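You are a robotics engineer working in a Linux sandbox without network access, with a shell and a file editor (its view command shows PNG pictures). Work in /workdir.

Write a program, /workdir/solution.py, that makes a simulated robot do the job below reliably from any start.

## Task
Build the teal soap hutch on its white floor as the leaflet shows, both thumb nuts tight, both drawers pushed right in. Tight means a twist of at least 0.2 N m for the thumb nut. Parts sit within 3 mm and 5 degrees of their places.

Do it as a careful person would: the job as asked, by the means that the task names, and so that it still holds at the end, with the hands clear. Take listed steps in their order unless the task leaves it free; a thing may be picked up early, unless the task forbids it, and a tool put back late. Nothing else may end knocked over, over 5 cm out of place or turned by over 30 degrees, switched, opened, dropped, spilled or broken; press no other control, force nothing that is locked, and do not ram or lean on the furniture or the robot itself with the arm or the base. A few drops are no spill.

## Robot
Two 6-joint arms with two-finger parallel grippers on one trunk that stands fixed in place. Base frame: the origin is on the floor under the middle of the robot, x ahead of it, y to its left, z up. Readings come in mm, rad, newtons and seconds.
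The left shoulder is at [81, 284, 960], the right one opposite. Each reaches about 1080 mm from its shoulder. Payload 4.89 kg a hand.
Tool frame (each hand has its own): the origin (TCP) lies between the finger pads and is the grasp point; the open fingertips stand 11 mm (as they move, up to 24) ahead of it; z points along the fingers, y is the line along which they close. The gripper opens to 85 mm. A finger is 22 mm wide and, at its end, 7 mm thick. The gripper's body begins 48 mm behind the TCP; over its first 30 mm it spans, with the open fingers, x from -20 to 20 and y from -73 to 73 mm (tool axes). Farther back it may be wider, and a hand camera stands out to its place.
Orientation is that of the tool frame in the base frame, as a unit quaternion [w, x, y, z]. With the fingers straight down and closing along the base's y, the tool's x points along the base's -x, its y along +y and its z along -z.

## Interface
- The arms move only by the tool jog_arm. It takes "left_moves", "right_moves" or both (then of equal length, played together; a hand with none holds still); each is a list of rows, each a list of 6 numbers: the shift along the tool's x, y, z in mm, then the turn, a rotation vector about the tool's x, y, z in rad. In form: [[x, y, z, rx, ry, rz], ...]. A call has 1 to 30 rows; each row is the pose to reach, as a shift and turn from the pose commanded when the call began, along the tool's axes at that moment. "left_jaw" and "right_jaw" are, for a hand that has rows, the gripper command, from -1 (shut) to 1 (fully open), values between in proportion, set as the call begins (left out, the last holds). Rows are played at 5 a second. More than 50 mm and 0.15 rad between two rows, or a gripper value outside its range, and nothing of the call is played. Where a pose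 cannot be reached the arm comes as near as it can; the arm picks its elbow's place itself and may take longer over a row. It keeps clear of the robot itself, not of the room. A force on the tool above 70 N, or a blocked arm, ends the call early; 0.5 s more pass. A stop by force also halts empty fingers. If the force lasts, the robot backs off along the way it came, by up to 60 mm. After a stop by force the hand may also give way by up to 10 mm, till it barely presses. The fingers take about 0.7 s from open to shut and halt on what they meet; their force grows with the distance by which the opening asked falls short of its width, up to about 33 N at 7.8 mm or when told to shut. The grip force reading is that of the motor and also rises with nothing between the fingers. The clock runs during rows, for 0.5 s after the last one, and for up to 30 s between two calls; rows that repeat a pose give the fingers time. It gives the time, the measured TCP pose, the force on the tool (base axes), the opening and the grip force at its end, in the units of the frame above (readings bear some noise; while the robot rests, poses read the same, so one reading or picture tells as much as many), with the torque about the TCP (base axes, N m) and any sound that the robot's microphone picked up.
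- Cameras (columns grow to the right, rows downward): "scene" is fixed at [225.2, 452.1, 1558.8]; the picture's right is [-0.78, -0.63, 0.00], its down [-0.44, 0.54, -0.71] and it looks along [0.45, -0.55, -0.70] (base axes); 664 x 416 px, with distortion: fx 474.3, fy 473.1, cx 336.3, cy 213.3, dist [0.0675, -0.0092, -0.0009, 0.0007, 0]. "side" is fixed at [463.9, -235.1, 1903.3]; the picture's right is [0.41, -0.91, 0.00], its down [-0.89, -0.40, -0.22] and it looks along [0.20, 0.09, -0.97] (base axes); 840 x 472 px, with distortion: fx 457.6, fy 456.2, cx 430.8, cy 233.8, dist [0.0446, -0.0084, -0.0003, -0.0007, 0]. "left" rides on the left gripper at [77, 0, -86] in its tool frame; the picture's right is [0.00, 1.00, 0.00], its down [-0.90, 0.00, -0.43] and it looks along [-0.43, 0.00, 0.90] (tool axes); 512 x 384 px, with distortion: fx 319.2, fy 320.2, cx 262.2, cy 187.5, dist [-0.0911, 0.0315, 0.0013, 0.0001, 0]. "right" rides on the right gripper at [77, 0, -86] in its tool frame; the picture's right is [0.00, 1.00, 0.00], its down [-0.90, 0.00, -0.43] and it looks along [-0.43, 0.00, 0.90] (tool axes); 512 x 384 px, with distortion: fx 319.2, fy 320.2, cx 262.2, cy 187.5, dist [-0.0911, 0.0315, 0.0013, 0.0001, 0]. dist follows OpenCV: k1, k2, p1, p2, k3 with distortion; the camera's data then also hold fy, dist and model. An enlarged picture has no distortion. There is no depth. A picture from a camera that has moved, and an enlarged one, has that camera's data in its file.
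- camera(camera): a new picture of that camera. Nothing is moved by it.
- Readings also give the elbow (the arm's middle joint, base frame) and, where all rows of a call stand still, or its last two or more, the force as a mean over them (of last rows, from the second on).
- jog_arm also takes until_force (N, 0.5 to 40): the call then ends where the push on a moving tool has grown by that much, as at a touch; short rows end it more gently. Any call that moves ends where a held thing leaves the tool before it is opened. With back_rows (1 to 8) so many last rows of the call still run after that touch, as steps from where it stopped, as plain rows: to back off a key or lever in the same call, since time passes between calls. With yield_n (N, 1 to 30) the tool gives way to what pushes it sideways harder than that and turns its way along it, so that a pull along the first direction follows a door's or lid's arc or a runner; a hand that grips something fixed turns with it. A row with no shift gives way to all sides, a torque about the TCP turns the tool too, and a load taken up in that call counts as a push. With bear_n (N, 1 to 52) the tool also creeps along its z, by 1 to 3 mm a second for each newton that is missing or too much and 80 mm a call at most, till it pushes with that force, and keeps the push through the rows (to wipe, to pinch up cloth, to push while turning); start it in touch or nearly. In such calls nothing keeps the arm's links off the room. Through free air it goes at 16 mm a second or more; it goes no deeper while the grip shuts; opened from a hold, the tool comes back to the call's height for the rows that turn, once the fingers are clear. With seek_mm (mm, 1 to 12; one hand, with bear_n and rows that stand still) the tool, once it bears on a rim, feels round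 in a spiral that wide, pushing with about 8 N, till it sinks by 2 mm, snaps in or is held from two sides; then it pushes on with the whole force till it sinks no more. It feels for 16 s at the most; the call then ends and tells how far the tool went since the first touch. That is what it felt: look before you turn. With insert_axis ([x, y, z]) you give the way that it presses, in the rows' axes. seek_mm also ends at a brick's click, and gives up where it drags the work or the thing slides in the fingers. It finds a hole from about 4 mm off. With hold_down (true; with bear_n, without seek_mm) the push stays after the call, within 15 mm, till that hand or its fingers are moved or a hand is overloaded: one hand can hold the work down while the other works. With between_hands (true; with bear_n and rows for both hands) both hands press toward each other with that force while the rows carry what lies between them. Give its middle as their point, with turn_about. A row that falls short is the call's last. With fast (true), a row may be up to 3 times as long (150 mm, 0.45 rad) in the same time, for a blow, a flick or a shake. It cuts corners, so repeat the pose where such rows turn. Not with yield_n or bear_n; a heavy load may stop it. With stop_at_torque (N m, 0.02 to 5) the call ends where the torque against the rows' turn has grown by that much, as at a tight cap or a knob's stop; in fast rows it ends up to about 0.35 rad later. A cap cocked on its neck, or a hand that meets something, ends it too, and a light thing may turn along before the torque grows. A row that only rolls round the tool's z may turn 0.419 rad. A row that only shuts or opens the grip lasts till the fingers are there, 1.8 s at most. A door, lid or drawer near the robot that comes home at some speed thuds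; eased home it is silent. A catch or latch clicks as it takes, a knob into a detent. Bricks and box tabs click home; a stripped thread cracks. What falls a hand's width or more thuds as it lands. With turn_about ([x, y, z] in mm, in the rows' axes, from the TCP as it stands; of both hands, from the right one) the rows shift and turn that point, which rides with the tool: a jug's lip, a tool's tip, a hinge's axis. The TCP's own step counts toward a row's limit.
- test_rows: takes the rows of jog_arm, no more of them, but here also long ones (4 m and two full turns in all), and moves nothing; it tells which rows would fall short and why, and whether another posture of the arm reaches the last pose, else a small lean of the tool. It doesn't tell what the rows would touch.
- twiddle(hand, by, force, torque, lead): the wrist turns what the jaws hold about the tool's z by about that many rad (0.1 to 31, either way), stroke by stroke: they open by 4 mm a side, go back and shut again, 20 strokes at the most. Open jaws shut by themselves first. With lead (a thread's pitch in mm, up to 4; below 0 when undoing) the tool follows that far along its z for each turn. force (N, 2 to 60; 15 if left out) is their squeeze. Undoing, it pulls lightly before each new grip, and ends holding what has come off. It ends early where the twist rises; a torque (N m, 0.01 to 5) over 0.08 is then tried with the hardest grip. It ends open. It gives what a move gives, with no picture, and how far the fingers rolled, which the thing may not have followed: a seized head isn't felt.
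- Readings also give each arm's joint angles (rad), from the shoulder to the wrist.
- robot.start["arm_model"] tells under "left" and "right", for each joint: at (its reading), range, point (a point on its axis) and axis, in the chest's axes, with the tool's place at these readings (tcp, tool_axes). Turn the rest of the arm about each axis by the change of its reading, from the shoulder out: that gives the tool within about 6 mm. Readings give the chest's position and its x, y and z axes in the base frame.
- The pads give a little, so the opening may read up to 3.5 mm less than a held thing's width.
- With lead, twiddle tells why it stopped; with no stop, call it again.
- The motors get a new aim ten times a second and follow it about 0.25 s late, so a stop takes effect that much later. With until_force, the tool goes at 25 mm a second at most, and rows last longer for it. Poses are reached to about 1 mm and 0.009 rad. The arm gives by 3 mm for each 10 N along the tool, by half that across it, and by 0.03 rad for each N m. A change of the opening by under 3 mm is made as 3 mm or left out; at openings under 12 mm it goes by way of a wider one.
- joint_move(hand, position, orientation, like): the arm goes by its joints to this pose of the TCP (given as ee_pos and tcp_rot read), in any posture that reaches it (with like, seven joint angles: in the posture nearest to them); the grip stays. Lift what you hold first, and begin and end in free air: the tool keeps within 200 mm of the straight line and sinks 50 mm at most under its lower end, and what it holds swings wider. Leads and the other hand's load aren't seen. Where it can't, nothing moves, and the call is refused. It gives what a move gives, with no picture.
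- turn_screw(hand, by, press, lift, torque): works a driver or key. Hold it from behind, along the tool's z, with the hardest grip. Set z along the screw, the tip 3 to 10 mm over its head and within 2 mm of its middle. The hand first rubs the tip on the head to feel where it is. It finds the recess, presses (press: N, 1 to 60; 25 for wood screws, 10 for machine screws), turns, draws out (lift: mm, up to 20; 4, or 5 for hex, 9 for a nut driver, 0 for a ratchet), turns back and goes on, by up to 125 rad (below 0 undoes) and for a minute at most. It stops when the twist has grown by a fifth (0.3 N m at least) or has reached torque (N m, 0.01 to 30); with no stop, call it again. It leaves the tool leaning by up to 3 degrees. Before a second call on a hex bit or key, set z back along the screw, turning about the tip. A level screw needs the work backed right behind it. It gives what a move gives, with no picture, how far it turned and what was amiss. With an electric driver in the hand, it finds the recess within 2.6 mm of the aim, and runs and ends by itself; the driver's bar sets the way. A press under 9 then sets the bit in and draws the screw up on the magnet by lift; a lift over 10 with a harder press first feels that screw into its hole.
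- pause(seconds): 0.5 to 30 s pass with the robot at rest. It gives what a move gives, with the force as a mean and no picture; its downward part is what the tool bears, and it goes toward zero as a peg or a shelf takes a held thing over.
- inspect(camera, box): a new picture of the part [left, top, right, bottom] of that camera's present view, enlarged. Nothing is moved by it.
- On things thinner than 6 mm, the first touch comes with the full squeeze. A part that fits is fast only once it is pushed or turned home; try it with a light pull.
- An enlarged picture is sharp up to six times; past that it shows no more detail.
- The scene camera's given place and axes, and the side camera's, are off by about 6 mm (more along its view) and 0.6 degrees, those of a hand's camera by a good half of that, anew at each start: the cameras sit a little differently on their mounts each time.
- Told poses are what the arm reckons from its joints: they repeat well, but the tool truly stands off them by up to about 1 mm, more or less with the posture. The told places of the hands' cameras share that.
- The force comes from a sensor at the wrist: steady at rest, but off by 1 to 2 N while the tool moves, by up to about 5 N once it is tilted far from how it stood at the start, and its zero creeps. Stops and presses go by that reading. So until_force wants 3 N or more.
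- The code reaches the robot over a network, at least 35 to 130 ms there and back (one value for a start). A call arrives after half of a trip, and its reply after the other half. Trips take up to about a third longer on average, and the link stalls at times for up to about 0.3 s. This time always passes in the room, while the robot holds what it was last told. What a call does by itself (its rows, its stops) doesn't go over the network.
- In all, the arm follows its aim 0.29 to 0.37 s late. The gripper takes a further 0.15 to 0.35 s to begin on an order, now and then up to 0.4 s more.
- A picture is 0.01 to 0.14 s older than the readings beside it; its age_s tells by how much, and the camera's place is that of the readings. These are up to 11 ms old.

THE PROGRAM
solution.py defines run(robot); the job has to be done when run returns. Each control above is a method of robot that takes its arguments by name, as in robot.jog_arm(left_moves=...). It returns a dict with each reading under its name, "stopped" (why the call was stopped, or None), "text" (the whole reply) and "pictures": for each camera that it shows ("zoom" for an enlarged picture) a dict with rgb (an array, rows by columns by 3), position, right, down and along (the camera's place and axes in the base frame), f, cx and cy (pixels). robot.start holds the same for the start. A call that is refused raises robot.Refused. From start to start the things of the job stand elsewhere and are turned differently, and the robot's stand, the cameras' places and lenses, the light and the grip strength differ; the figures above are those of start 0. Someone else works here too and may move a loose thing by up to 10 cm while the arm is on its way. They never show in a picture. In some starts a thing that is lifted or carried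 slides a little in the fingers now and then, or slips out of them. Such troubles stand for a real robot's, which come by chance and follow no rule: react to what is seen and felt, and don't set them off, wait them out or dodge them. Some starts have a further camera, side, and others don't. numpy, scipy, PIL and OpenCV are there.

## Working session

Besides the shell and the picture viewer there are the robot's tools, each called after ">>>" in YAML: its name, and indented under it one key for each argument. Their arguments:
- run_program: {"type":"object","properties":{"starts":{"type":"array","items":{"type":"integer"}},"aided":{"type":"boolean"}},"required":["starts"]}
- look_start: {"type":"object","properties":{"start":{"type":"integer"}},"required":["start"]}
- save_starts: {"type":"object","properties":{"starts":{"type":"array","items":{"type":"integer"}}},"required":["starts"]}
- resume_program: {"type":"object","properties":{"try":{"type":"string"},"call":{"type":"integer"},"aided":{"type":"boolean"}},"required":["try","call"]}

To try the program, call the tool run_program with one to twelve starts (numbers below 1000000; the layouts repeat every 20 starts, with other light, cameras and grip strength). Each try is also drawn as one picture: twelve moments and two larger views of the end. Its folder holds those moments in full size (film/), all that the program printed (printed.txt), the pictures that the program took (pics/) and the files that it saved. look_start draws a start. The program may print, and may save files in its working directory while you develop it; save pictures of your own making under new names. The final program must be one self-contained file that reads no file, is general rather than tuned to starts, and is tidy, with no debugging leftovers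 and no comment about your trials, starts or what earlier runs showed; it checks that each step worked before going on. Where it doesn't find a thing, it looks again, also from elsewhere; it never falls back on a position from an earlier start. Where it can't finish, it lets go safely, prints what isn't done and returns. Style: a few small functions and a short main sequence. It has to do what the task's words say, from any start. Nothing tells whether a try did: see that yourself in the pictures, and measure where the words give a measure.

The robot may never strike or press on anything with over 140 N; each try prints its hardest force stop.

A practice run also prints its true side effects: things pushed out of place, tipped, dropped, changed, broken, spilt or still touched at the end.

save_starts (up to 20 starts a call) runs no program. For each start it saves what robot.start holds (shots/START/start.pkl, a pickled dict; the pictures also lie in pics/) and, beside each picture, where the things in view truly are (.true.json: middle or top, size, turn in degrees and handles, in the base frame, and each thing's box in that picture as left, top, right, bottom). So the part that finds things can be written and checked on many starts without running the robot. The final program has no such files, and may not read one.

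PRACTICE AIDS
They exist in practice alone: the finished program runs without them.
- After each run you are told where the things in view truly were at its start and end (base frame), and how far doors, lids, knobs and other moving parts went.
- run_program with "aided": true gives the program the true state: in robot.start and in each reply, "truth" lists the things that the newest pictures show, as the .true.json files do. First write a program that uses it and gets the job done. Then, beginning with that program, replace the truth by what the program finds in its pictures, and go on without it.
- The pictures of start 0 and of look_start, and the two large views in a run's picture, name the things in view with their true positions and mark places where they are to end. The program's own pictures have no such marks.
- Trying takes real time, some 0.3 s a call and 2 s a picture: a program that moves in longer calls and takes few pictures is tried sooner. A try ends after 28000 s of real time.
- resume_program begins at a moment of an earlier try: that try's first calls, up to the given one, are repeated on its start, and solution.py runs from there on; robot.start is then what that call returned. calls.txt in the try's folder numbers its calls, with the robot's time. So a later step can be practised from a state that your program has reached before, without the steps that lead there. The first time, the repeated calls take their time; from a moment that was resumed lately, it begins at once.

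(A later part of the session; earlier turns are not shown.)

```bash
cd /workdir; cat src/c_arm.py src/d_plan.py
```

```text
# ---------------------------------------------------------------- the arms

UPPER_ARM, FOREARM, WRIST_OFFSET, WRIST_LINK, WRIST_TO_TCP = 425, 392, 134, 100, 242
WIDE = 85.0


@functools.lru_cache
def gripper(opening):
    return Thing("gripper", hand_shape(opening))


class Arm:
    """One arm with its gripper and camera.

    Its posture is told by six numbers: the bearing, radius and height of the wrist, seen from
    the shoulder, and the pitch, lean and roll of the tool.
    """

    def __init__(self, cell, name, side):
        self.cell, self.name, self.side = cell, name, side
        self.shoulder = shift(*cell.reading["chest position"]) @ shift(60, 420 * side)
        self.lens = Picture(cell.reading["pictures"][name], SAME)
        self.camera, self.mount = inv(self.pose) @ self.lens.pose, SAME
        self.aim, self.load, self.grip = self.pose, None, None
        self.rest = shift(430, 470 * side, BENCH + 420) @ fingers_down(0, 10)

    def read(self, what):
        return np.array(self.cell.reading[f"{self.name}_{what}"], float)

    @property
    def pose(self):
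        pose = shift(*self.read("ee_pos"))
        pose[:3, :3] = Rotation.from_quat(np.roll(self.read("tcp_rot"), -1)).as_matrix()
        return pose

    @property
    def opening(self):
        return float(self.read("opening").clip(0, WIDE))

    @property
    def other(self):
        return next(arm for arm in self.cell.arms if arm is not self)

    def posture(self, pose):
        x, y, z = placed(inv(self.shoulder) @ pose, -WRIST_TO_TCP * Z)
        radius = np.sqrt(max(x * x + y * y - WRIST_OFFSET ** 2, 1))
        bearing = np.degrees(np.arctan2(y, x) + self.side * np.arctan2(WRIST_OFFSET, radius))
        axes = turn(Z, -bearing) @ pose @ turn(Y, 180)
        angles = np.arctan2(axes[0, 2], axes[2, 2]), np.arcsin(-axes[1, 2].clip(-1, 1)), np.arctan2(axes[1, 0], axes[1, 1])
        return np.r_[bearing, radius - WRIST_LINK * np.cos(angles[0]), z + WRIST_LINK * np.sin(angles[0]), np.degrees(angles)]

    def chain(self, posture):
        """The tool's pose in a posture, and balls (centre and radius) that fill out the arm."""
        bearing, radius, height, pitch, lean, roll = posture
        plane, across = self.shoulder @ turn(Z, bearing), -self.side * WRIST_OFFSET
        link = plane @ shift(radius, across, height) @ turn(Y, pitch)
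        hand = link @ shift(WRIST_LINK) @ turn(X, lean) @ turn(Z, roll) @ turn(Y, 180) @ shift(z=WRIST_TO_TCP)
        span = np.hypot(radius, height)
        rise = np.arctan2(height, radius) + np.arccos(min((span ** 2 + UPPER_ARM ** 2 - FOREARM ** 2) / (2 * span * UPPER_ARM), 1))
        elbow, wrist = UPPER_ARM * np.array([np.cos(rise), 0, np.sin(rise)]), np.array([radius, 0, height])
        centres = np.vstack([placed(plane, np.linspace(0.4 * elbow, elbow, 5) + across * Y), placed(plane, np.linspace(elbow, wrist, 8)),
                             placed(plane, np.linspace(wrist - 0.15 * across * Y, wrist + 0.7 * across * Y, 4)),
                             placed(link, np.outer((-20, 25, 70), X)),
                             placed(hand, np.outer((-265, -220, -175, -130), Z))])
        return hand, np.c_[centres, np.full(len(centres), 50)]

    def spare(self, pose):
        """About how many mm the arm has to spare in this pose; below 0 it is out of reach."""
        bearing, radius, height, pitch, lean, roll = self.posture(pose)
        return min(UPPER_ARM + FOREARM - np.hypot(radius, height), radius - 220, 6 * (170 - abs(roll)),
                   6 * (72 - abs(lean)), 6 * (70 - abs(pitch + 20)), 6 * (80 - abs(bearing)))

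    def balls(self, pose):
        hand = [(0, 0, -10, 45), (0, 35, -70, 45), (0, -35, -70, 45), (70, 0, -98, 35)]
        return np.vstack([self.chain(self.posture(pose))[1], [(*placed(pose, ball[:3]), ball[3]) for ball in hand]])

    def gaps(self, pose, opening, things, load=None, balls=None):
        """The room that the arm and its load, at this pose, leave to the bench, to things and to balls."""
        dots = [placed(pose, gripper(round(opening)).dots)]
        dots += [load.at(pose @ inv(self.grip)).points()] if load else []
        body = np.vstack([np.insert(np.vstack(dots), 3, 0, axis=1), self.chain(self.posture(pose))[1]])
        low, high = body[:, :3] - body[:, 3:], body[:, :3] + body[:, 3:]
        gaps = [low[:, 2].min() - BENCH]
        for thing in things:
            corners = placed(thing.pose, thing.corners)
            close = body[((low < corners.max(0) + 50) & (high > corners.min(0) - 50)).all(1)]
            if len(close):
                gaps.append((thing.distance(close[:, :3]) - close[:, 3]).min())
        if balls is not None:
            gaps.append((cdist(body[:, :3], balls[:, :3]) - body[:, 3:] - balls[:, 3]).min() - 55)
        return np.array(gaps)

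    def call(self, control, **options):
        self.cell.reading.update(getattr(self.cell.robot, control)(**options))
        for arm in self.cell.arms:
            if arm.load:
                arm.load.pose = arm.pose @ inv(arm.grip)
        return self.cell.reading["stopped"] or ("out of reach" if "out of reach" in self.cell.reading["text"] else None)

    def play(self, poses, opening=None, **options):
        """Moves the tool through the poses, one a row; gives why it was stopped, if it was."""
        if opening is not None:
            options[f"{self.name}_jaw"] = float(np.clip(2 * opening / WIDE - 1, -1, 1))
        for k in range(0, len(poses), 30):
            rows = [step_between(self.aim, pose).tolist() for pose in poses[k:k + 30]]
            stopped = self.call("jog_arm", **{f"{self.name}_moves": rows}, **options)
            self.aim = self.pose if stopped or "bear_n" in options else self.aim @ twist(rows[-1])
            if stopped:
                return stopped
        return None

    def slide(self, goal, stride=25.0, **options):
        """Moves the tool in a straight line, by stride a row."""
        step = step_between(self.aim, goal)
        count = int(max(np.linalg.norm(step[:3]), np.linalg.norm(step[3:]) * 300) / stride) + 1
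        return self.play([self.aim @ twist(step * k / count) for k in range(1, count + 1)], **options)

    def jaws(self, opening):
        self.play([self.aim] * 3, opening)

    def route(self, goal):
        """Rows that lead to the goal, over and in front of what is in the way, or None."""
        ends = np.array([self.posture(self.aim), self.posture(goal)])
        things, balls = self.cell.obstacles(self.load), self.other.balls(self.other.pose)
        best, least = None, np.inf
        for up, back in sorted(itertools.product((0, 50, 110, 180, 260), (0, 90, 190)), key=sum):
            cost = (up + back) / 300
            if cost >= least:
                break
            vias = ends + [0, -back, up, 0, 0, 0]
            vias[:, 1] = np.minimum(vias[:, 1], np.sqrt(np.maximum((UPPER_ARM + FOREARM - 12) ** 2 - vias[:, 2] ** 2, 0)))
            poses = self.rows_through([ends[0], *vias, ends[1]] if cost else ends)
            for pose in poses[:-1]:
                gaps = self.gaps(pose, self.opening, things, self.load, balls)
                cost += np.exp(1.5 - gaps / (11 if self.load else 7)).sum() if gaps.min() > 2 else np.inf
                if cost >= least:
                    break
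            else:
                best, least = poses, cost
        return best

    def rows_through(self, postures):
        poses = []
        for a, b in zip(postures, postures[1:]):
            marks = [self.chain(posture)[0] for posture in np.linspace(a, b, 9)]
            longest = max(max(np.array(apart(*pair)) / (36, 6.5)) for pair in zip(marks, marks[1:]))
            poses += [self.chain(posture)[0] for posture in np.linspace(a, b, int(8 * longest) + 2)[1:]]
        return poses

    def travel(self, goal, opening=None):
        """Takes the tool through free air to the goal; the other arm makes room if it has to."""
        poses = self.route(goal)
        if poses is None and not self.other.load and apart(self.other.pose, self.other.rest)[0] > 20:
            self.other.travel(self.other.rest)
            poses = self.route(goal)
        if poses is None:
            raise Trouble(f"the {self.name} arm finds no free way")
        stopped = self.play(poses + [goal], opening)
        if stopped or apart(self.pose, goal)[0] > 8:
            self.aim = self.pose
            raise Trouble(f"the {self.name} arm stopped on its way ({stopped})")
        self.aim = self.aim @ twist(0.3 * step_between(self.aim, self.pose))

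    def snap(self, points=None):
        """A picture by this hand's camera, enlarged to show the points."""
        low, high = np.zeros(2), self.lens.size
        if points is not None:
            self.lens.pose = self.pose @ self.camera
            pixels, depth = self.lens.project(points)
            pixels = pixels.clip(0, high)
            half = np.maximum(np.ptp(pixels, axis=0) / 2 + 10, high * np.clip(42 / depth.mean(), 1 / 12, 1))
            middle = (pixels.min(0) + pixels.max(0)) / 2
            low, high = np.maximum(middle - half, 0), np.minimum(middle + half, high)
        reply = self.cell.robot.inspect(camera=self.name, box=[int(v) for v in (*low, *high)])
        picture = Picture(reply["pictures"]["zoom"], self.mount)
        picture.hands = [gripper(round(arm.opening)).at(arm.pose) for arm in self.cell.arms]
        return picture

    def eye_pose(self, target, yaw, pitch, distance):
        """The tool's pose from which the camera sees the target a little off the fingers."""
        sight = self.camera @ turn(X, 5)
        pose = fingers_down(yaw, pitch - np.degrees(np.arccos(sight[2, 2])))
        return shift(*(target - placed(pose @ sight, distance * Z))) @ pose

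    def watch(self, points, way, distance=420.0, keep_off=()):
        """Takes the camera to where it has a free view of the points, from about the given way."""
        target, options = points.mean(0), []
        balls = np.vstack([self.other.balls(pose) for pose in (self.other.pose, *keep_off)])
        for yaw, pitch, far in itertools.product(range(-135, 136, 15), (15, 30, 42, 54, 66), (1, 1.3, 1.7, 2.2)):
            pose = self.eye_pose(target, yaw, pitch, far * distance)
            if self.spare(pose) > 25:
                eye = (pose @ self.camera)[:3, 3]
                rays = np.linspace(points, eye, 20)[2:]
                hidden = (cdist(rays.reshape(-1, 3), balls[:, :3]) < balls[:, 3]).any(1).reshape(len(rays), -1)
                for thing in self.cell.things:
                    hidden |= (thing.distance(rays.reshape(-1, 3)) < 0).reshape(hidden.shape)
                cost = 1 - unit(target - eye) @ unit(way) + 0.3 * far + hidden.any(0).mean()
                options.append((cost + apart(self.pose, pose)[0] / 4000, len(options), pose))
        for _, _, pose in sorted(options):
            if self.gaps(pose, WIDE, self.cell.obstacles(), balls=balls).min() > 25 and self.route(pose):
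                return self.travel(pose, WIDE)
        raise Trouble(f"the {self.name} camera finds no view")


class Cell:
    """The robot, the things that it has seen, and fences round what else it must keep clear of."""

    def __init__(self, robot):
        self.robot, self.reading = robot, dict(robot.start)
        self.arms = [Arm(self, "left", 1), Arm(self, "right", -1)]
        self.floor = Thing("floor", floor_shape())
        self.things, self.hutch = [], [self.floor]
        self.fences = [Thing("not yet seen", [box("bench", (550, 1200), both(2000), (0, 200))], shift(z=BENCH))]

    def obstacles(self, but=None):
        return [thing for thing in self.things if thing is not but] + self.fences


# ---------------------------------------------------------------- choosing a hand and a grip

STAND_OFF = 70.0
READY = shift(-15, 0, 28)  # leaves room for a part that has slid down in the fingers
Plan = collections.namedtuple("Plan", "cost arm grip take way")


def wider(grip):
    return min(grip.width + 14, WIDE)


def strain(arm, poses, near, opening, things):
    """What it costs to go through poses at the edge of the reach, and through near close to things."""
    spare = np.array([arm.spare(pose) for pose in poses])
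    if spare.min() < 4:
        return np.inf
    gaps = np.concatenate([arm.gaps(pose, opening, things) for pose in near])
    return np.exp(2 - spare / 14).sum() + np.exp(0.5 - gaps / 4).sum() if gaps.min() > 0.5 else np.inf


def best_take(cell, arm, part, grip):
    """The least strain of taking the part, and the turn that leaves it alike to do it with."""
    options = []
    for alike in part.alike:
        pose = part.pose @ alike @ grip.pose
        near = [pose, pose @ shift(z=-30), pose @ shift(z=-STAND_OFF)]
        options.append((strain(arm, near + [shift(z=part.rise) @ pose], near, wider(grip), cell.obstacles()), alike))
    return min(options, key=lambda option: option[0])


def best_way(cell, arm, part, grip):
    """The easiest way in for a part in this grip, in the base frame."""
    options = []
    for alike, way in itertools.product(part.alike, part.ways(grip)):
        held, after = ([cell.floor.pose @ part.home @ pose @ alike for pose in poses] for poses in way[1:])
        near = [pose @ grip.pose for pose in held + after]
        near.append(near[-1] @ shift(z=-40))
        cost = way.cost + strain(arm, near + [READY @ near[0]], near, wider(grip), cell.obstacles(part))
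        options.append(Way(cost, held, after))
    return min(options, key=lambda way: way.cost)


def choose(cell, part):
    """The easiest plan to take a part from where it lies to its home, or None."""
    best = Plan(np.inf, None, None, None, None)
    for grip, arm in itertools.product(sorted(part.grips, key=lambda grip: grip.cost), cell.arms):
        cost, take = best_take(cell, arm, part, grip) if grip.cost < best.cost else (np.inf, None)
        if grip.cost + cost < best.cost:
            way = best_way(cell, arm, part, grip)
            best = min(best, Plan(grip.cost + cost + way.cost, arm, grip, take, way), key=lambda plan: plan.cost)
    return best if best.arm else None
```

```bash
cd /workdir; cat src/e_find.py src/f_build.py src/zdev.py build.py
```

```text
# ---------------------------------------------------------------- finding the parts

LYING = np.array([4, 4, 0.3, 1e-4, 1e-4, 0.04])
CAMERA_PLAY = (1.0, 0.002)


def overview(cell):
    """Pictures of the whole bench, by the arm that took them."""
    shots = {arm: [] for arm in cell.arms}
    for places in ((330, -260), (30, -560)):
        for arm, y in sorted(zip(cell.arms, places), key=lambda pair: -abs(pair[1])):
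            arm.travel(shift(613, y, BENCH + 420) @ fingers_down(0, 12), WIDE)
        for arm in cell.arms:
            shots[arm].append(arm.snap())
    return shots


def candidates(cell, survey, thing, lies, count=4):
    """Poses at which the thing may lie, each with how well it fits there; the best come first."""
    others, found = [other for other in cell.things if other is not thing], []
    for guess in survey.guesses(thing, lies, count):
        ghost, pictures = thing.at(guess), [copy.copy(picture) for picture in survey.pictures]
        if all(other.distance(ghost.points()).min() > -2 for other in others):
            edges = fit(pictures, others, {ghost: LYING}, wobble=(1.5, 0.004))[0][ghost]
            found.append((edges * (0.4 + 0.6 * colour_share(pictures, ghost, others)), ghost.pose))
    return sorted(found, key=lambda option: -option[0])


def flat(height=0.0, step=5, span=360):
    """The ways in which a thing may stand on the bench."""
    return [shift(z=BENCH + height) @ turn(Z, angle) for angle in range(0, span, step)]


def find(cell, survey, thing, lies, count=4):
    options = candidates(cell, survey, thing, lies, count)
    if not options or options[0][0] < 0.4:
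        raise Trouble(f"the {thing.name} was not found")
    thing.pose = options[0][1]
    if thing not in cell.things:
        cell.things.append(thing)


def calibrate(cell, arm, pictures):
    """Finds how the camera sits on its hand, and with that more exactly where the things are."""
    spreads = {thing: LYING / 3 for thing in cell.things}
    arm.mount = arm.mount @ fit(pictures, [], spreads, wobble=(0.3, 0.0007), mount=(3, 0.006))[1]


def look_round(arm, thing):
    """Pictures of a thing and what stands round it, from several sides."""
    pictures = []
    for yaw, pitch, distance in ((0, 25, 260), (70, 50, 340), (0, 55, 420), (-70, 50, 340)):
        arm.watch(placed(thing.pose, thing.corners), fingers_down(yaw, pitch)[:3, 2], distance)
        pictures.append(arm.snap())
    return pictures


def find_all(cell):
    """Finds the floor and all parts; gives the parts in the leaflet's order."""
    shots = overview(cell)
    find(cell, Survey(sum(shots.values(), [])), cell.floor, flat())
    for arm in cell.arms:
        calibrate(cell, arm, shots[arm])
    survey = Survey(sum(shots.values(), []))
    strip, cheeks = Thing("dowel strip", strip_shape(PEGS)), [cheek("right cheek", -1), cheek("left cheek", 1)]
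    dowels, nuts, drawers = [dowel(hole) for hole in HOLES], [nut(-1), nut(1)], [drawer(1), drawer(-1)]
    back, board, bar, top = panel(), shelf(), rod(), roof()
    for thing, lies in ((top, flat(step=4)), (board, flat()), (drawers[0], flat()), (drawers[1], flat()),
                        (back, flat(5, span=180)), (cheeks[1], flat(5)), (cheeks[0], flat(5)), (bar, flat(29, 3, 180)),
                        (strip, flat(span=180)), (nuts[0], flat(span=1)), (nuts[1], flat(span=1))):
        find(cell, survey, thing, lies, 6 if thing in (*nuts, *drawers, *cheeks, bar) else 4)
    cell.fences = fences(cell.floor, cheeks, bar)
    for arm, middle in zip(cell.arms, (cheeks[0], cell.floor)):
        arm.other.travel(arm.other.rest)
        shots[arm] += look_round(arm, middle)
        for _ in range(2):
            calibrate(cell, arm, shots[arm])
    cell.things[cell.things.index(strip)] = Thing(strip.name, strip_shape(()), strip.pose)
    deal_out(dowels, [strip.pose @ shift(0, y, 5) for y in PEGS])
    deal_out(nuts, [part.pose for part in nuts])
    deal_out(drawers, [part.pose for part in drawers])
    cell.things += dowels
    return [*dowels, *cheeks, back, board, bar, top, *nuts, *drawers]


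def deal_out(parts, poses):
    """Parts that are alike keep their order from right to left."""
    for part, pose in zip(sorted(parts, key=lambda part: part.home[1, 3]), sorted(poses, key=lambda pose: pose[1, 3])):
        part.pose = pose


def fences(floor, cheeks, bar):
    """The leaflet behind the floor, the floor's corner blocks, and the racks."""
    blocks = [box("wood", (60 * i, 103 * i), (125 * j, 168 * j), (0, 11)) for i in (-1, 1) for j in (-1, 1)]
    return [Thing("leaflet", [box("white", (200, 400), both(1400), (0, 280))], floor.pose), Thing("jig", blocks, floor.pose),
            Thing("rests", [box("wood", both(44), (82 * j, 102 * j), (-29, 4)) for j in (-1, 1)], bar.pose),
            *(Thing("comb", [box("wood", (-36, 66), (-26, 44), (-5, 33))], part.pose) for part in cheeks)]


def search(cell, part):
    """Looks the bench over for a part that is no longer where it was."""
    survey = Survey(sum(overview(cell).values(), []))
    find(cell, survey, part, flat(part.pose[2, 3] - BENCH), 6)


# ---------------------------------------------------------------- taking a part

def glance(cell, arm, part):
    """Measures with one picture where the part lies; tells whether it is still there."""
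    ghost, picture = part.at(part.pose), arm.snap(part.points())
    others = [thing for thing in cell.things if thing is not part]
    edges = fit([picture], others, {ghost: LYING * [0.5, 0.5, 1, 50, 50, 0.5]}, wobble=(0.1, 0.0003))[0][ghost]
    if edges * (0.4 + 0.6 * colour_share([picture], ghost, others)) < 0.4:
        return False
    part.pose = ghost.pose
    return True


def grasp(arm, grip):
    """Shuts the fingers; tells whether the part is between them."""
    arm.jaws(0)
    return abs(arm.opening - grip.width + 1) < 3.5


def take(cell, part):
    """Picks the part up; gives the plan to go on with."""
    for _ in range(3):
        plan = choose(cell, part)
        if plan is None:
            raise Trouble(f"no hand gets at the {part.name}")
        arm, grip = plan.arm, plan.take @ plan.grip.pose
        arm.travel(part.pose @ grip @ shift(z=-STAND_OFF), wider(plan.grip))
        if not glance(cell, arm, part):
            search(cell, part)
            continue
        goal = part.pose @ grip
        arm.slide(goal @ shift(z=-48))
        arm.slide(goal, 5, until_force=8)
        if grasp(arm, plan.grip):
            part.pose = part.pose @ plan.take
            arm.load, arm.grip = part, inv(part.pose) @ arm.pose
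            arm.slide(shift(z=part.rise) @ arm.aim, 10)
            return plan
        arm.jaws(wider(plan.grip))
        arm.slide(arm.aim @ shift(z=-STAND_OFF))
    raise Trouble(f"the {part.name} could not be picked up")


# ---------------------------------------------------------------- putting a part in

SNUG = np.array([1, 1, 1, 0.006, 0.006, 0.006])
NUDGES = [(0, 0), (0, 0), (0, 1), (0, -1), (1, 0), (-1, 0)]


def surroundings(part, poses):
    """Points that a picture has to hold to show a part in these poses with what is next to it."""
    rim = part.corners + 15 * np.sign(part.corners - part.corners.mean(0))
    return np.vstack([placed(pose, rim) for pose in poses])


def offset(part, pose):
    """How far the part lies from a pose, at its worst point."""
    return min(np.linalg.norm(part.points() - part.at(pose @ alike).points(), axis=1).max() for alike in part.alike)


def measure(cell, part, guesses):
    """Measures the part against the hutch with both cameras. Guesses are poses with their spreads, the likeliest first."""
    pictures = [arm.snap(surroundings(part, [pose for pose, _ in guesses])) for arm in cell.arms]
    others, options = [thing for thing in cell.things if thing is not part], []
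    for k, (pose, spread) in enumerate(guesses):
        ghost, views = part.at(pose), [copy.copy(picture) for picture in pictures]
        edges = fit(views, others, {ghost: spread}, cell.hutch, wobble=CAMERA_PLAY)[0][ghost]
        options.append((edges * (0.4 + 0.6 * colour_share(views, ghost, others)) - 0.04 * (k > 0), ghost.pose))
        if options[0][0] > 0.85:
            break
    score, part.pose = max(options, key=lambda option: option[0])
    return score


def measure_grip(cell, arm):
    """Finds how the load sits in the fingers: as before, or slid along the pads."""
    across, part = np.abs(arm.grip[:3, 1]), arm.load
    slid = np.r_[5 - 4 * across, 0.005 + 0.06 * across]
    measure(cell, part, [(part.pose, SNUG), *((shift(z=-fall) @ part.pose, slid) for fall in (3, 15))])
    arm.grip = inv(part.pose) @ arm.pose


def present(cell, plan, part):
    """Carries the part to near its place, where the other hand's camera sees both."""
    arm, way = plan.arm, plan.way
    arm.travel(READY @ way.held[0] @ arm.grip)
    side = arm.pose[:3, 1] * np.sign(arm.pose[:3, 1] @ (part.pose[:3, 3] - arm.other.shoulder[:3, 3]))
    arm.other.watch(surroundings(part, [part.pose, cell.floor.pose @ part.home]), unit(side * [1, 1, 0]) - 0.6 * Z,
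                    keep_off=[pose @ arm.grip for pose in way.held + way.after])


def line_up(cell, plan, part):
    """Holds the part right at the start of its way in; gives that way."""
    arm = plan.arm
    measure_grip(cell, arm)
    point = placed(arm.grip @ inv(plan.grip.pose), plan.grip.point)
    way = best_way(cell, arm, part, plan.grip._replace(pose=arm.grip, point=point))
    for _ in range(4):
        arm.slide(way.held[0] @ arm.grip, 8)
        measure_grip(cell, arm)
        if offset(part, way.held[0]) < 1.5:
            break
    return way


def follow(arm, poses):
    """Leads the load gently through the poses; gives those that it got to."""
    for k, pose in enumerate(poses):
        stride = np.clip(apart(arm.load.pose, pose)[0] / 10, 1.2, 5)
        if arm.slide(pose @ arm.grip, stride, until_force=7) and offset(arm.load, pose) > 2.5:
            return poses[:k]
    return poses


def stand_up(cell, plan, way):
    """Pushes the leaning panel upright, so that it slides down its grooves; if it stays up, holds it again."""
    arm, part, leaning = plan.arm, plan.arm.load, plan.arm.aim
    home, arm.load = cell.floor.pose @ part.home, None
    arm.jaws(LOOSE)
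    arm.slide(way.after[0] @ arm.grip, 3, until_force=5)
    measure(cell, part, [(home, SNUG), (home @ shift(z=CHEEK_HEIGHT), 4 * SNUG)])
    if offset(part, home) < 50:
        return True
    arm.slide(leaning, 3, until_force=5)
    if not grasp(arm, plan.grip):
        raise Trouble("the back panel is stuck in its grooves")
    arm.load, part.pose = part, arm.pose @ inv(arm.grip)
    return False


def screw_on(cell, plan, way):
    """Turns the nut down, stroke by stroke, till it is tight."""
    arm, part = plan.arm, plan.arm.load
    arm.slide(shift(z=-6) @ arm.aim, 1, until_force=4)
    stroke = [a @ twist(step_between(a, b) * k / 4) @ arm.grip for a, b in zip(way.after, way.after[1:]) for k in range(4)]
    rise, arm.load = shift(z=part.pose[2, 3] - way.after[0][2, 3] - 1), None
    for _ in range(40):
        if arm.play([arm.aim] * 3 + [rise @ pose for pose in stroke], 0, stop_at_torque=0.3):
            break
        arm.play([arm.aim] * 3 + stroke[::-1], wider(plan.grip))
        rise = SAME
    arm.jaws(wider(plan.grip))
    part.pose = way.after[0]
    return True


def set_down(cell, plan, way):
    arm = plan.arm
    arm.slide(shift(z=-5) @ arm.aim, 1, until_force=4)
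    arm.load = None
    arm.jaws(wider(plan.grip))
    return True


def put_in(cell, plan, part):
    arm, finish = plan.arm, {"back panel": stand_up, "thumb nut": screw_on}.get(part.name, set_down)
    present(cell, plan, part)
    for nudge in NUDGES:
        way = line_up(cell, plan, part)
        reached = follow(arm, [shift(*nudge) @ pose for pose in way.held])
        if len(reached) == len(way.held) and finish(cell, plan, way):
            arm.slide(arm.aim @ shift(z=-40), 5, until_force=5)
            measure(cell, part, [(part.pose, SNUG), (part.pose, 4 * SNUG)])
            return
        for pose in [*reached[::-1], READY @ way.held[0]]:
            arm.slide(pose @ arm.grip, 8)
    raise Trouble(f"the {part.name} does not go in")


def push_home(cell, part):
    """Eases a drawer in with the fingertips, one on each side of its knob."""
    options = []
    for arm, grip in itertools.product(cell.arms, pinches([(-80, 0, 24)], 0, 26, range(-70, 71, 10))):
        near = [shift(-16) @ part.pose @ grip.pose, shift(-8) @ cell.floor.pose @ part.home @ grip.pose]
        options.append((strain(arm, near, near, wider(grip), cell.obstacles(part)) + (grip.pose[0, 2] < 0.5) * 99, arm, grip, near))
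    _, arm, grip, near = min(options, key=lambda option: option[0])
    arm.travel(near[0], wider(grip))
    arm.slide(near[1], 3, until_force=8)
    arm.slide(shift(16) @ arm.aim, 1.5, until_force=8)
    arm.slide(shift(-40, 0, 10) @ arm.aim, 10)
    measure(cell, part, [(cell.floor.pose @ part.home, k * SNUG) for k in (1, 4)])


def build_in(cell, part):
    put_in(cell, take(cell, part), part)
    home = cell.floor.pose @ part.home
    if part.name == "drawer":
        push_home(cell, part)
    if offset(part, home) > 4:
        raise Trouble(f"the {part.name} is not in its place")
    if offset(part, home) < 1.2:
        part.pose = home
    cell.hutch.append(part)


def run(robot):
    cell = Cell(robot)
    for part in find_all(cell):
        build_in(cell, part)


# ================= dev harness
import pickle, base64, time, traceback, os
np.set_printoptions(precision=1, suppress=True, linewidth=200)
DEG = np.array([1, 1, 1, 57.3, 57.3, 57.3])
def fmt(v, n=1): return "[" + " ".join(f"{x:.{n}f}" for x in np.ravel(v)) + "]"
class Counted:
    def __init__(s, robot, n=0): s.robot, s.n, s.start, s.Refused, s.truth, s.last = robot, n, robot.start, robot.Refused, [], None
    def __getattr__(s, name):
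        def f(**kw):
            s.n += 1; r = getattr(s.robot, name)(**kw); s.truth = r.get("truth", s.truth)
            if name == "inspect": s.last = r["pictures"]["zoom"]["rgb"]
            return r
        return f
R = None; DUMP = True
_call = Arm.call
def call_logged(self, control, **o):
    st = _call(self, control, **o); rows = o.get(self.name + "_moves", [[0] * 6])
    ex = {k: (np.round(v, 2).tolist()) for k, v in o.items() if not k.endswith("_moves") and k != "hand"}
    extra = [l for l in self.cell.reading["text"].split("\n") if not any(l.startswith(w) for w in ("stopped", "t:", "left_", "right_", "chest", "truth", "left joints", "right joints"))]
    print(f"  #{R.n} t{self.cell.reading['t']:.0f} {self.name[0]} n{len(rows)} {fmt(np.array(rows[-1]) * DEG)} {ex or ''} -> {fmt(self.pose[:3, 3])} F{fmt(self.read('ft_force'))} T{fmt(self.read('ft_torque'), 2)} o{self.opening:.1f} g{float(self.read('gripper_force')):.0f} {(st or '')[:22] + (st or '')[28:75]} {' '.join(extra).replace('approached as far as the arm can', '')[:200]}")
    return st
Arm.call = call_logged
_snap = Arm.snap
def snap_logged(self, points=None):
    p = _snap(self, points); p.rgb, p.n = R.last, R.n
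    if DUMP: pickle.dump(dict(png=cv2.imencode(".jpg", p.rgb, [1, 97])[1], f=p.f, centre=p.centre, pose=p.pose, hands=[(a.opening, a.pose) for a in self.cell.arms], things=[(t.name, t.pose, t in self.cell.hutch) for t in self.cell.things]), open(f"snap{R.n:04d}.pkl", "wb"))
    return p
Arm.snap = snap_logged
def overlay(p, things, scene, k=1):
    im = p.rgb[:, :, ::-1].copy(); r = render(p, things + [t for t in scene if t not in things])
    for t in things:
        pts, px, ac, st, ap = outline(p, t, r)
        if not len(pts): continue
        o, w = nearest_peaks(contrast(p, px, ac, st, 4), np.zeros(len(px)), 0.8)
        for q, ww in zip(px, w):
            u, v = np.round(q).astype(int); im[v, u] = (0, 255, 0) if ww > 0.2 else (0, 0, 255)
    return im[::-1, ::-1]
_fit = fit; FITS = {}
def fit(pictures, scene, spreads, anchors=(), **kw):
    before = {t: t.pose for t in spreads}; pb = [p.pose for p in pictures]
    out = _fit(pictures, scene, spreads, anchors, **kw)
    if len(pictures) <= 3:
        print(f"  fit#{R.n}", *[f"{t.name} {out[0][t]:.2f} moved{fmt(step_between(before[t], t.pose) * DEG)}" for t in spreads], "anch", fmt([out[0][t] for t in anchors if t.name != "dowel" or len(anchors) < 7], 2), "cams", *[fmt(np.array(apart(a, p.pose)), 2) for a, p in zip(pb, pictures)])
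        FITS[R.n] = max(FITS.get(R.n, 0), sum(out[0][t] for t in spreads))
        if FITS[R.n] == sum(out[0][t] for t in spreads): cv2.imwrite(f"fit{R.n:04d}.jpg", np.hstack([overlay(p, [*spreads, *anchors], scene) for p in pictures]), [1, 92])
    return out
_choose = choose
def choose(cell, part, *a):
    t0 = time.time(); pl = _choose(cell, part, *a)
    print(f" plan {part.name}:", pl and f"{pl.arm.name} cost {pl.cost:.1f} pt {fmt(pl.grip.point, 0)} tilt {np.degrees(np.arccos(-pl.grip.pose[2, 2])):.0f} lean {np.degrees(np.arccos(min(1, pl.way.held[0][2, 2]))):.0f}", f"{time.time() - t0:.1f}s")
    return pl
_cands = candidates
def candidates(cell, survey, thing, *a):
    c = _cands(cell, survey, thing, *a)
    print(f" cands {thing.name}:", *[f"{s:.2f}@{fmt(p[:3, 3], 0)}{np.degrees(np.arctan2(p[1, 0], p[0, 0])):.0f}" for s, p in c[:3]])
    return c
def all_parts():
    return [*[dowel(h) for h in HOLES], cheek("right cheek", -1), cheek("left cheek", 1), panel(), shelf(), rod(), roof(), nut(-1), nut(1), drawer(1), drawer(-1)]
def save_state(cell, parts, k):
    st = dict(n=R.n, k=k, poses=[p.pose for p in parts], floor=cell.floor.pose, strip=[t.pose for t in cell.things if t.name == "dowel strip"][0], fences=[(t.name, t.boxes, t.pose) for t in cell.fences],
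              arms=[(a.mount, a.camera, a.lens.f, a.lens.centre) for a in cell.arms])
    open(f"state{k}.json", "w").write(__import__("json").dumps(base64.b64encode(pickle.dumps(st)).decode()))
def load_state(robot, st):
    blank = dict(f=320, cx=256, cy=192, rgb=np.zeros((384, 512, 3)), position=[0, 0, 0], right=X, down=Y, along=Z)
    robot.start = dict(robot.start, pictures=dict(left=blank, right=blank)); cell = Cell(robot); parts = all_parts()
    for a, v in zip(cell.arms, st["arms"]): a.mount, a.camera, a.lens.f, a.lens.centre = v
    for p, P in zip(parts, st["poses"]): p.pose = P
    for p in parts[:st["k"]]:
        if apart(p.pose, st["floor"] @ p.home)[0] > 8: p.pose = st["floor"] @ p.home
    cell.floor.pose = st["floor"]; cell.things = [cell.floor, Thing("dowel strip", strip_shape(()), st["strip"]), *parts]; cell.hutch += parts[:st["k"]]
    cell.fences = [Thing(n, [box("wood", *b.T) for b in bs], P) for n, bs, P in st["fences"]]
    return cell, parts
def run(robot):
    global R
    st = pickle.loads(base64.b64decode(STATE)) if STATE else None
    R = Counted(robot, st["n"] if st else 0); summary = []; t0 = time.time()
    try:
        if st: cell, parts = load_state(R, st)
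        else:
            cell = Cell(R); parts = find_all(cell)
            summary.append(f"floor {fmt(step_between(SAME, cell.floor.pose) * DEG)} mounts " + " ".join(fmt(step_between(SAME, a.mount) * DEG) for a in cell.arms))
        for k in range(st["k"] if st else 0, UPTO):
            save_state(cell, parts, k); n0 = R.n; print(f"== {k} {parts[k].name} from call {R.n}")
            build_in(cell, parts[k])
            summary.append(f"{k} {parts[k].name[:9]} #{n0} {fmt(step_between(cell.floor.pose @ parts[k].home, parts[k].pose)[:3])}")
        save_state(cell, parts, UPTO); summary.append(f"end #{R.n}")
    except Exception as e:
        summary.append(f"FAILED #{R.n} " + "".join(traceback.format_exception(e)[-3:])[-500:])
    print((" " * 60 + "\n") * 0 + " " * 60 * PAD + "\n" + " | ".join(summary), f"real {time.time() - t0:.0f}s")
#!/usr/bin/env python
# build.py final | dev [upto] [run_dir k] [extra.py]
import sys,glob,json,pickle,base64
fs=sorted([f for f in glob.glob('/workdir/src/*.py') if 'zdev' not in f],key=lambda f:f.replace('_','0'))
s=''.join(open(f).read() for f in fs)
if sys.argv[1]=='dev':
    a=[x for x in sys.argv[2:] if not x.endswith('.py')]; upto=int(a[0]) if a else 14; st=''
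    if len(a)>1:
        st=json.load(open(glob.glob(f'/workdir/runs/{a[1]}/**/state{a[2]}.json',recursive=True)[0])); print('resume at call',pickle.loads(base64.b64decode(st))['n'])
    s+=f'\nSTATE={st!r}\nUPTO={upto}\nPAD=45\n'+open('/workdir/src/zdev.py').read()
    for x in sys.argv[2:]:
        if x.endswith('.py'): s+='\n'+open(x).read()
compile(s,'solution.py','exec'); open('/workdir/solution.py','w').write(s); print(len(s.splitlines()),'lines')
```

```bash
cd /workdir; cat tmp/feas.py tmp/lg.sh tmp/cat.py tmp/lib.py; cat tmp/lay.txt | head -40; ls runs | tail -30
```

```text
from lib import *
class C: pass
import os; ONLY=[x for x in os.environ.get('ONLY','').split(',') if x]
def nominal(s):
    c=C(); c.reading=pickle.load(open(f'/workdir/shots/{s}/start.pkl','rb')); c.arms=[Arm(c,'left',1),Arm(c,'right',-1)]
    F=shift(*FL[s],740); c.floor=Thing('floor',floor_shape(),F); T=layout(s)
    P=lambda t:shift(*t['centre'][:2],740)@turn(Z,t['yaw']+90)
    get=lambda n:sorted([t for t in T if t['name']==n],key=lambda t:t['centre'][1])
    parts=[]
    def add(p,pose): p.pose=pose; parts.append(p)
    for h,y in zip(HOLES,PEGS): add(dowel(h),F@shift(-200,355+y,5))
    add(cheek('right cheek',-1),F@shift(-20,279.5,5)); add(cheek('left cheek',1),F@shift(-20,349.5,5))
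    add(panel(),F@shift(-15,415,5)@turn(Z,90))
    for t in get('divided shelf')[:1]: add(shelf(),P(t))
    add(rod(),F@shift(-5,215,29)@turn(Z,90))
    for t in get('hutch roof')[:1]: add(roof(),P(t))
    for t,side in zip(get('thumb nut'),(-1,1)): add(nut(side),P(t))
    for t,side in zip(get('token drawer')[::-1],(1,-1)): add(drawer(side),P(t)@shift(8.5))
    c.things=[c.floor,Thing('strip',strip_shape(()),F@shift(-200,355))]+parts
    c.fences=fences(c.floor,parts[4:6],parts[8]); c.fences=[t.at(t.pose.copy()) for t in c.fences]; c.obstacles=lambda but=None:[t for t in c.things if t is not but]+c.fences
    return c,parts
if __name__=='__main__':
  for s in map(int,sys.argv[1:]):
    c,parts=nominal(s); o=f'{s} {FL[s]}'
    for p in parts:
        if p.name in ('dowel',) or (ONLY and p.name not in ONLY): p.pose=c.floor.pose@p.home; continue
        t0=time.time(); pl=choose(c,p); dt=time.time()-t0
        if pl is None: o+=f'\n   {p.name}: NONE'
        else:
            a=pl.arm; tk=p.pose@pl.take@pl.grip.pose; tilt=np.degrees(np.arccos(-pl.grip.pose[2,2])); lean=np.degrees(np.arccos(min(1,pl.way.held[0][2,2])))
            o+=f'\n   {p.name}: {a.name} cost {pl.cost:.1f} pt {pl.grip.point} tilt {tilt:.0f} lean {lean:.0f} spare {a.spare(tk):.0f}/{min(a.spare(w@pl.grip.pose) for w in pl.way.held+pl.way.after):.0f} roll {a.posture(tk)[5]:.0f}/{a.posture(pl.way.held[-1]@pl.grip.pose)[5]:.0f} end {step_between(c.floor.pose@p.home,pl.way.held[-1])[2]:.0f} {dt:.1f}s'
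        p.pose=c.floor.pose@p.home
    print(o)
#!/bin/bash
# lg.sh run from [to] [pattern]: log between steps
awk -v a="$2" -v b="${3:-$2}" '/^== /{on=($2>=a && $2<=b)} on' /workdir/runs/$1/printed.txt | grep -E "${4:-.}" | grep -v '^ *$' | sed "s/-0\.0\([] ]\)/0\1/g; s/\([[ ]\)0\.0\([] ]\)/\10\2/g; s/ 0\.0\([] ]\)/ 0\1/g; s/'//g; s/left_//g; s/right_//g" | cut -c1-${W:-175}
import sys,cv2,numpy as np
# cat.py run n n n ... -> tmp/m1.png (fit pictures, 3 tiles a row)
t=[]
for n in sys.argv[2:]:
    a=cv2.imread(f'/workdir/runs/{sys.argv[1]}/fit{int(n):04d}.jpg')
    for k in range(a.shape[1]//512):
        b=a[:,512*k:512*k+512].copy(); cv2.putText(b,n,(4,14),0,.5,(0,255,255),1); t.append(b)
c=3 if len(t)!=4 and len(t)>2 else min(2,len(t))
while len(t)%c: t.append(t[0]*0)
cv2.imwrite('/workdir/tmp/m1.png',np.vstack([np.hstack(t[i:i+c]) for i in range(0,len(t),c)]))
import glob,pickle,time,json,sys
for f in sorted(glob.glob('/workdir/src/[a-y]_*.py')+glob.glob('/workdir/src/[a-y][0-9]_*.py'),key=lambda f:f.replace('_','0')): exec(compile(open(f).read(),f,'exec'))
np.set_printoptions(precision=1,suppress=True,linewidth=170)
def layout(s):
    T={}
    for f in glob.glob(f'/workdir/shots/{s}/**/*.true.json',recursive=True):
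        for t in json.load(open(f))['things']: T[(t['name'],tuple(t['centre']))]=t
    return list(T.values())
FL={}
for ss,f in (((0,1,4,9,13),(850,-130)),((2,3,6,8,10,11,15),(850,-80)),((5,7,14,19),(850,-280)),((12,),(900,-180)),((16,17),(900,-80)),((18,),(900,-130))):
    for s in ss: FL[s]=f
== 0 ['scene', 'right', 'left', 'side'] [709.1, 384.3, 1000.8] [560.8, -268.5, 1080.8] [-0.1, -0.1, 960.1] [1.0, -0.0004, 0.0]
    back panel [835.0, 285.0, 826.0] [265.0, 6.0, 163.0] 0.0 0 {'foot_top_z': [745.0, 908.0]}
    divided shelf [920.0, -451.0, 761.0] [253.0, 154.0, 42.0] -101.0 0 {'foot_top_z': [740.0, 782.0]}
    gallery rod [845.0, 85.0, 769.0] [309.0, 16.0, 16.0] 0.0 0 {'foot_top_z': [761.0, 777.0]}
    hutch dowel [650.0, 171.0, 762.0] [8.0, 8.0, 35.0] -90.0 0 {'foot_top_z': [745.0, 780.0]}
    hutch dowel [650.0, 207.0, 762.0] [8.0, 8.0, 35.0] -90.0 0 {'foot_top_z': [745.0, 780.0]}
    hutch dowel [650.0, 243.0, 762.0] [8.0, 8.0, 35.0] -90.0 0 {'foot_top_z': [745.0, 780.0]}
    hutch dowel [650.0, 279.0, 762.0] [8.0, 8.0, 35.0] -90.0 0 {'foot_top_z': [745.0, 780.0]}
    hutch roof [669.0, -140.0, 761.0] [300.0, 75.0, 43.0] -91.0 0 {'foot_top_z': [740.0, 783.0]}
    left cheek [830.0, 216.0, 840.0] [23.0, 170.0, 191.0] -90.0 0 {'foot_top_z': [745.0, 936.0]}
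    right cheek [830.0, 154.0, 840.0] [23.0, 170.0, 191.0] -90.0 0 {'foot_top_z': [745.0, 936.0]}
    thumb nut [684.0, 69.0, 748.0] [27.0, 27.0, 17.0] -171.0 0 {'foot_top_z': [740.0, 757.0]}
    thumb nut [703.0, 151.0, 748.0] [27.0, 27.0, 17.0] 168.0 0 {'foot_top_z': [740.0, 757.0]}
    token drawer [712.0, -386.0, 765.0] [121.0, 171.0, 50.0] -87.0 0 {'foot_top_z': [740.0, 790.0]}
    token drawer [730.0, -624.0, 765.0] [121.0, 171.0, 50.0] -2.0 0 {'foot_top_z': [740.0, 790.0]}
== 1 ['scene', 'right', 'left', 'side'] [600.2, 220.1, 1053.0] [548.0, -290.6, 1030.1] [-0.1, 0.0, 960.2] [1.0, 0.0, 0.0]
    back panel [835.0, 285.0, 826.0] [265.0, 6.0, 163.0] 0.0 0 {'foot_top_z': [745.0, 908.0]}
    divided shelf [910.0, -439.0, 761.0] [253.0, 154.0, 42.0] -95.0 0 {'foot_top_z': [740.0, 782.0]}
    gallery rod [845.0, 85.0, 769.0] [309.0, 16.0, 16.0] 0.0 0 {'foot_top_z': [761.0, 777.0]}
    hutch dowel [650.0, 171.0, 762.0] [8.0, 8.0, 35.0] -90.0 0 {'foot_top_z': [745.0, 780.0]}
    hutch dowel [650.0, 207.0, 762.0] [8.0, 8.0, 35.0] -90.0 0 {'foot_top_z': [745.0, 780.0]}
    hutch dowel [650.0, 243.0, 762.0] [8.0, 8.0, 35.0] -90.0 0 {'foot_top_z': [745.0, 780.0]}
    hutch dowel [650.0, 279.0, 762.0] [8.0, 8.0, 35.0] -90.0 0 {'foot_top_z': [745.0, 780.0]}
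    hutch floor [850.0, -130.0, 755.0] [300.0, 170.0, 30.0] -90.0 0 {'foot_top_z': [740.0, 770.0]}
    hutch roof [670.0, -142.0, 761.0] [300.0, 75.0, 43.0] -89.0 0 {'foot_top_z': [740.0, 783.0]}
    left cheek [830.0, 216.0, 840.0] [23.0, 170.0, 191.0] -90.0 0 {'foot_top_z': [745.0, 936.0]}
    right cheek [830.0, 154.0, 840.0] [23.0, 170.0, 191.0] -90.0 0 {'foot_top_z': [745.0, 936.0]}
    thumb nut [640.0, 78.0, 748.0] [27.0, 27.0, 17.0] -66.0 0 {'foot_top_z': [740.0, 757.0]}
    thumb nut [696.0, 147.0, 748.0] [27.0, 27.0, 17.0] 134.0 0 {'foot_top_z': [740.0, 757.0]}
    token drawer [701.0, -631.0, 765.0] [121.0, 171.0, 50.0] -151.0 0 {'foot_top_z': [740.0, 790.0]}
    token drawer [702.0, -388.0, 765.0] [121.0, 171.0, 50.0] -91.0 0 {'foot_top_z': [740.0, 790.0]}
== 2 ['scene', 'right', 'left', 'side'] [497.0, 259.5, 1087.6] [664.9, -202.7, 994.4] [0.0, 0.1, 959.9] [1.0, -0.0004, 0.0]
    back panel [835.0, 335.0, 826.0] [265.0, 6.0, 163.0] 0.0 0 {'foot_top_z': [745.0, 908.0]}
    divided shelf [908.0, -386.0, 761.0] [253.0, 154.0, 42.0] 94.0 0 {'foot_top_z': [740.0, 782.0]}
    gallery rod [845.0, 135.0, 769.0] [309.0, 16.0, 16.0] 0.0 0 {'foot_top_z': [761.0, 777.0]}
    hutch dowel [650.0, 221.0, 762.0] [8.0, 8.0, 35.0] -90.0 0 {'foot_top_z': [745.0, 780.0]}
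    hutch dowel [650.0, 257.0, 762.0] [8.0, 8.0, 35.0] -90.0 0 {'foot_top_z': [745.0, 780.0]}
    hutch dowel [650.0, 293.0, 762.0] [8.0, 8.0, 35.0] -90.0 0 {'foot_top_z': [745.0, 780.0]}
    hutch dowel [650.0, 329.0, 762.0] [8.0, 8.0, 35.0] -90.0 0 {'foot_top_z': [745.0, 780.0]}
    hutch floor [850.0, -80.0, 755.0] [300.0, 170.0, 30.0] -90.0 0 {'foot_top_z': [740.0, 770.0]}
002_start2
003_start0
004_start0
005_start0
006_start0
007_start0
008_start0
008_start11
008_start12
008_start16
008_start18
008_start2
008_start5
008_start7
009_start0
010_start0
011_start0
012_start0
012_start16
012_start3
012_start5
013_start0
014_start0
015_start0
016_start0
017_start0
018_start0
019_start0
```

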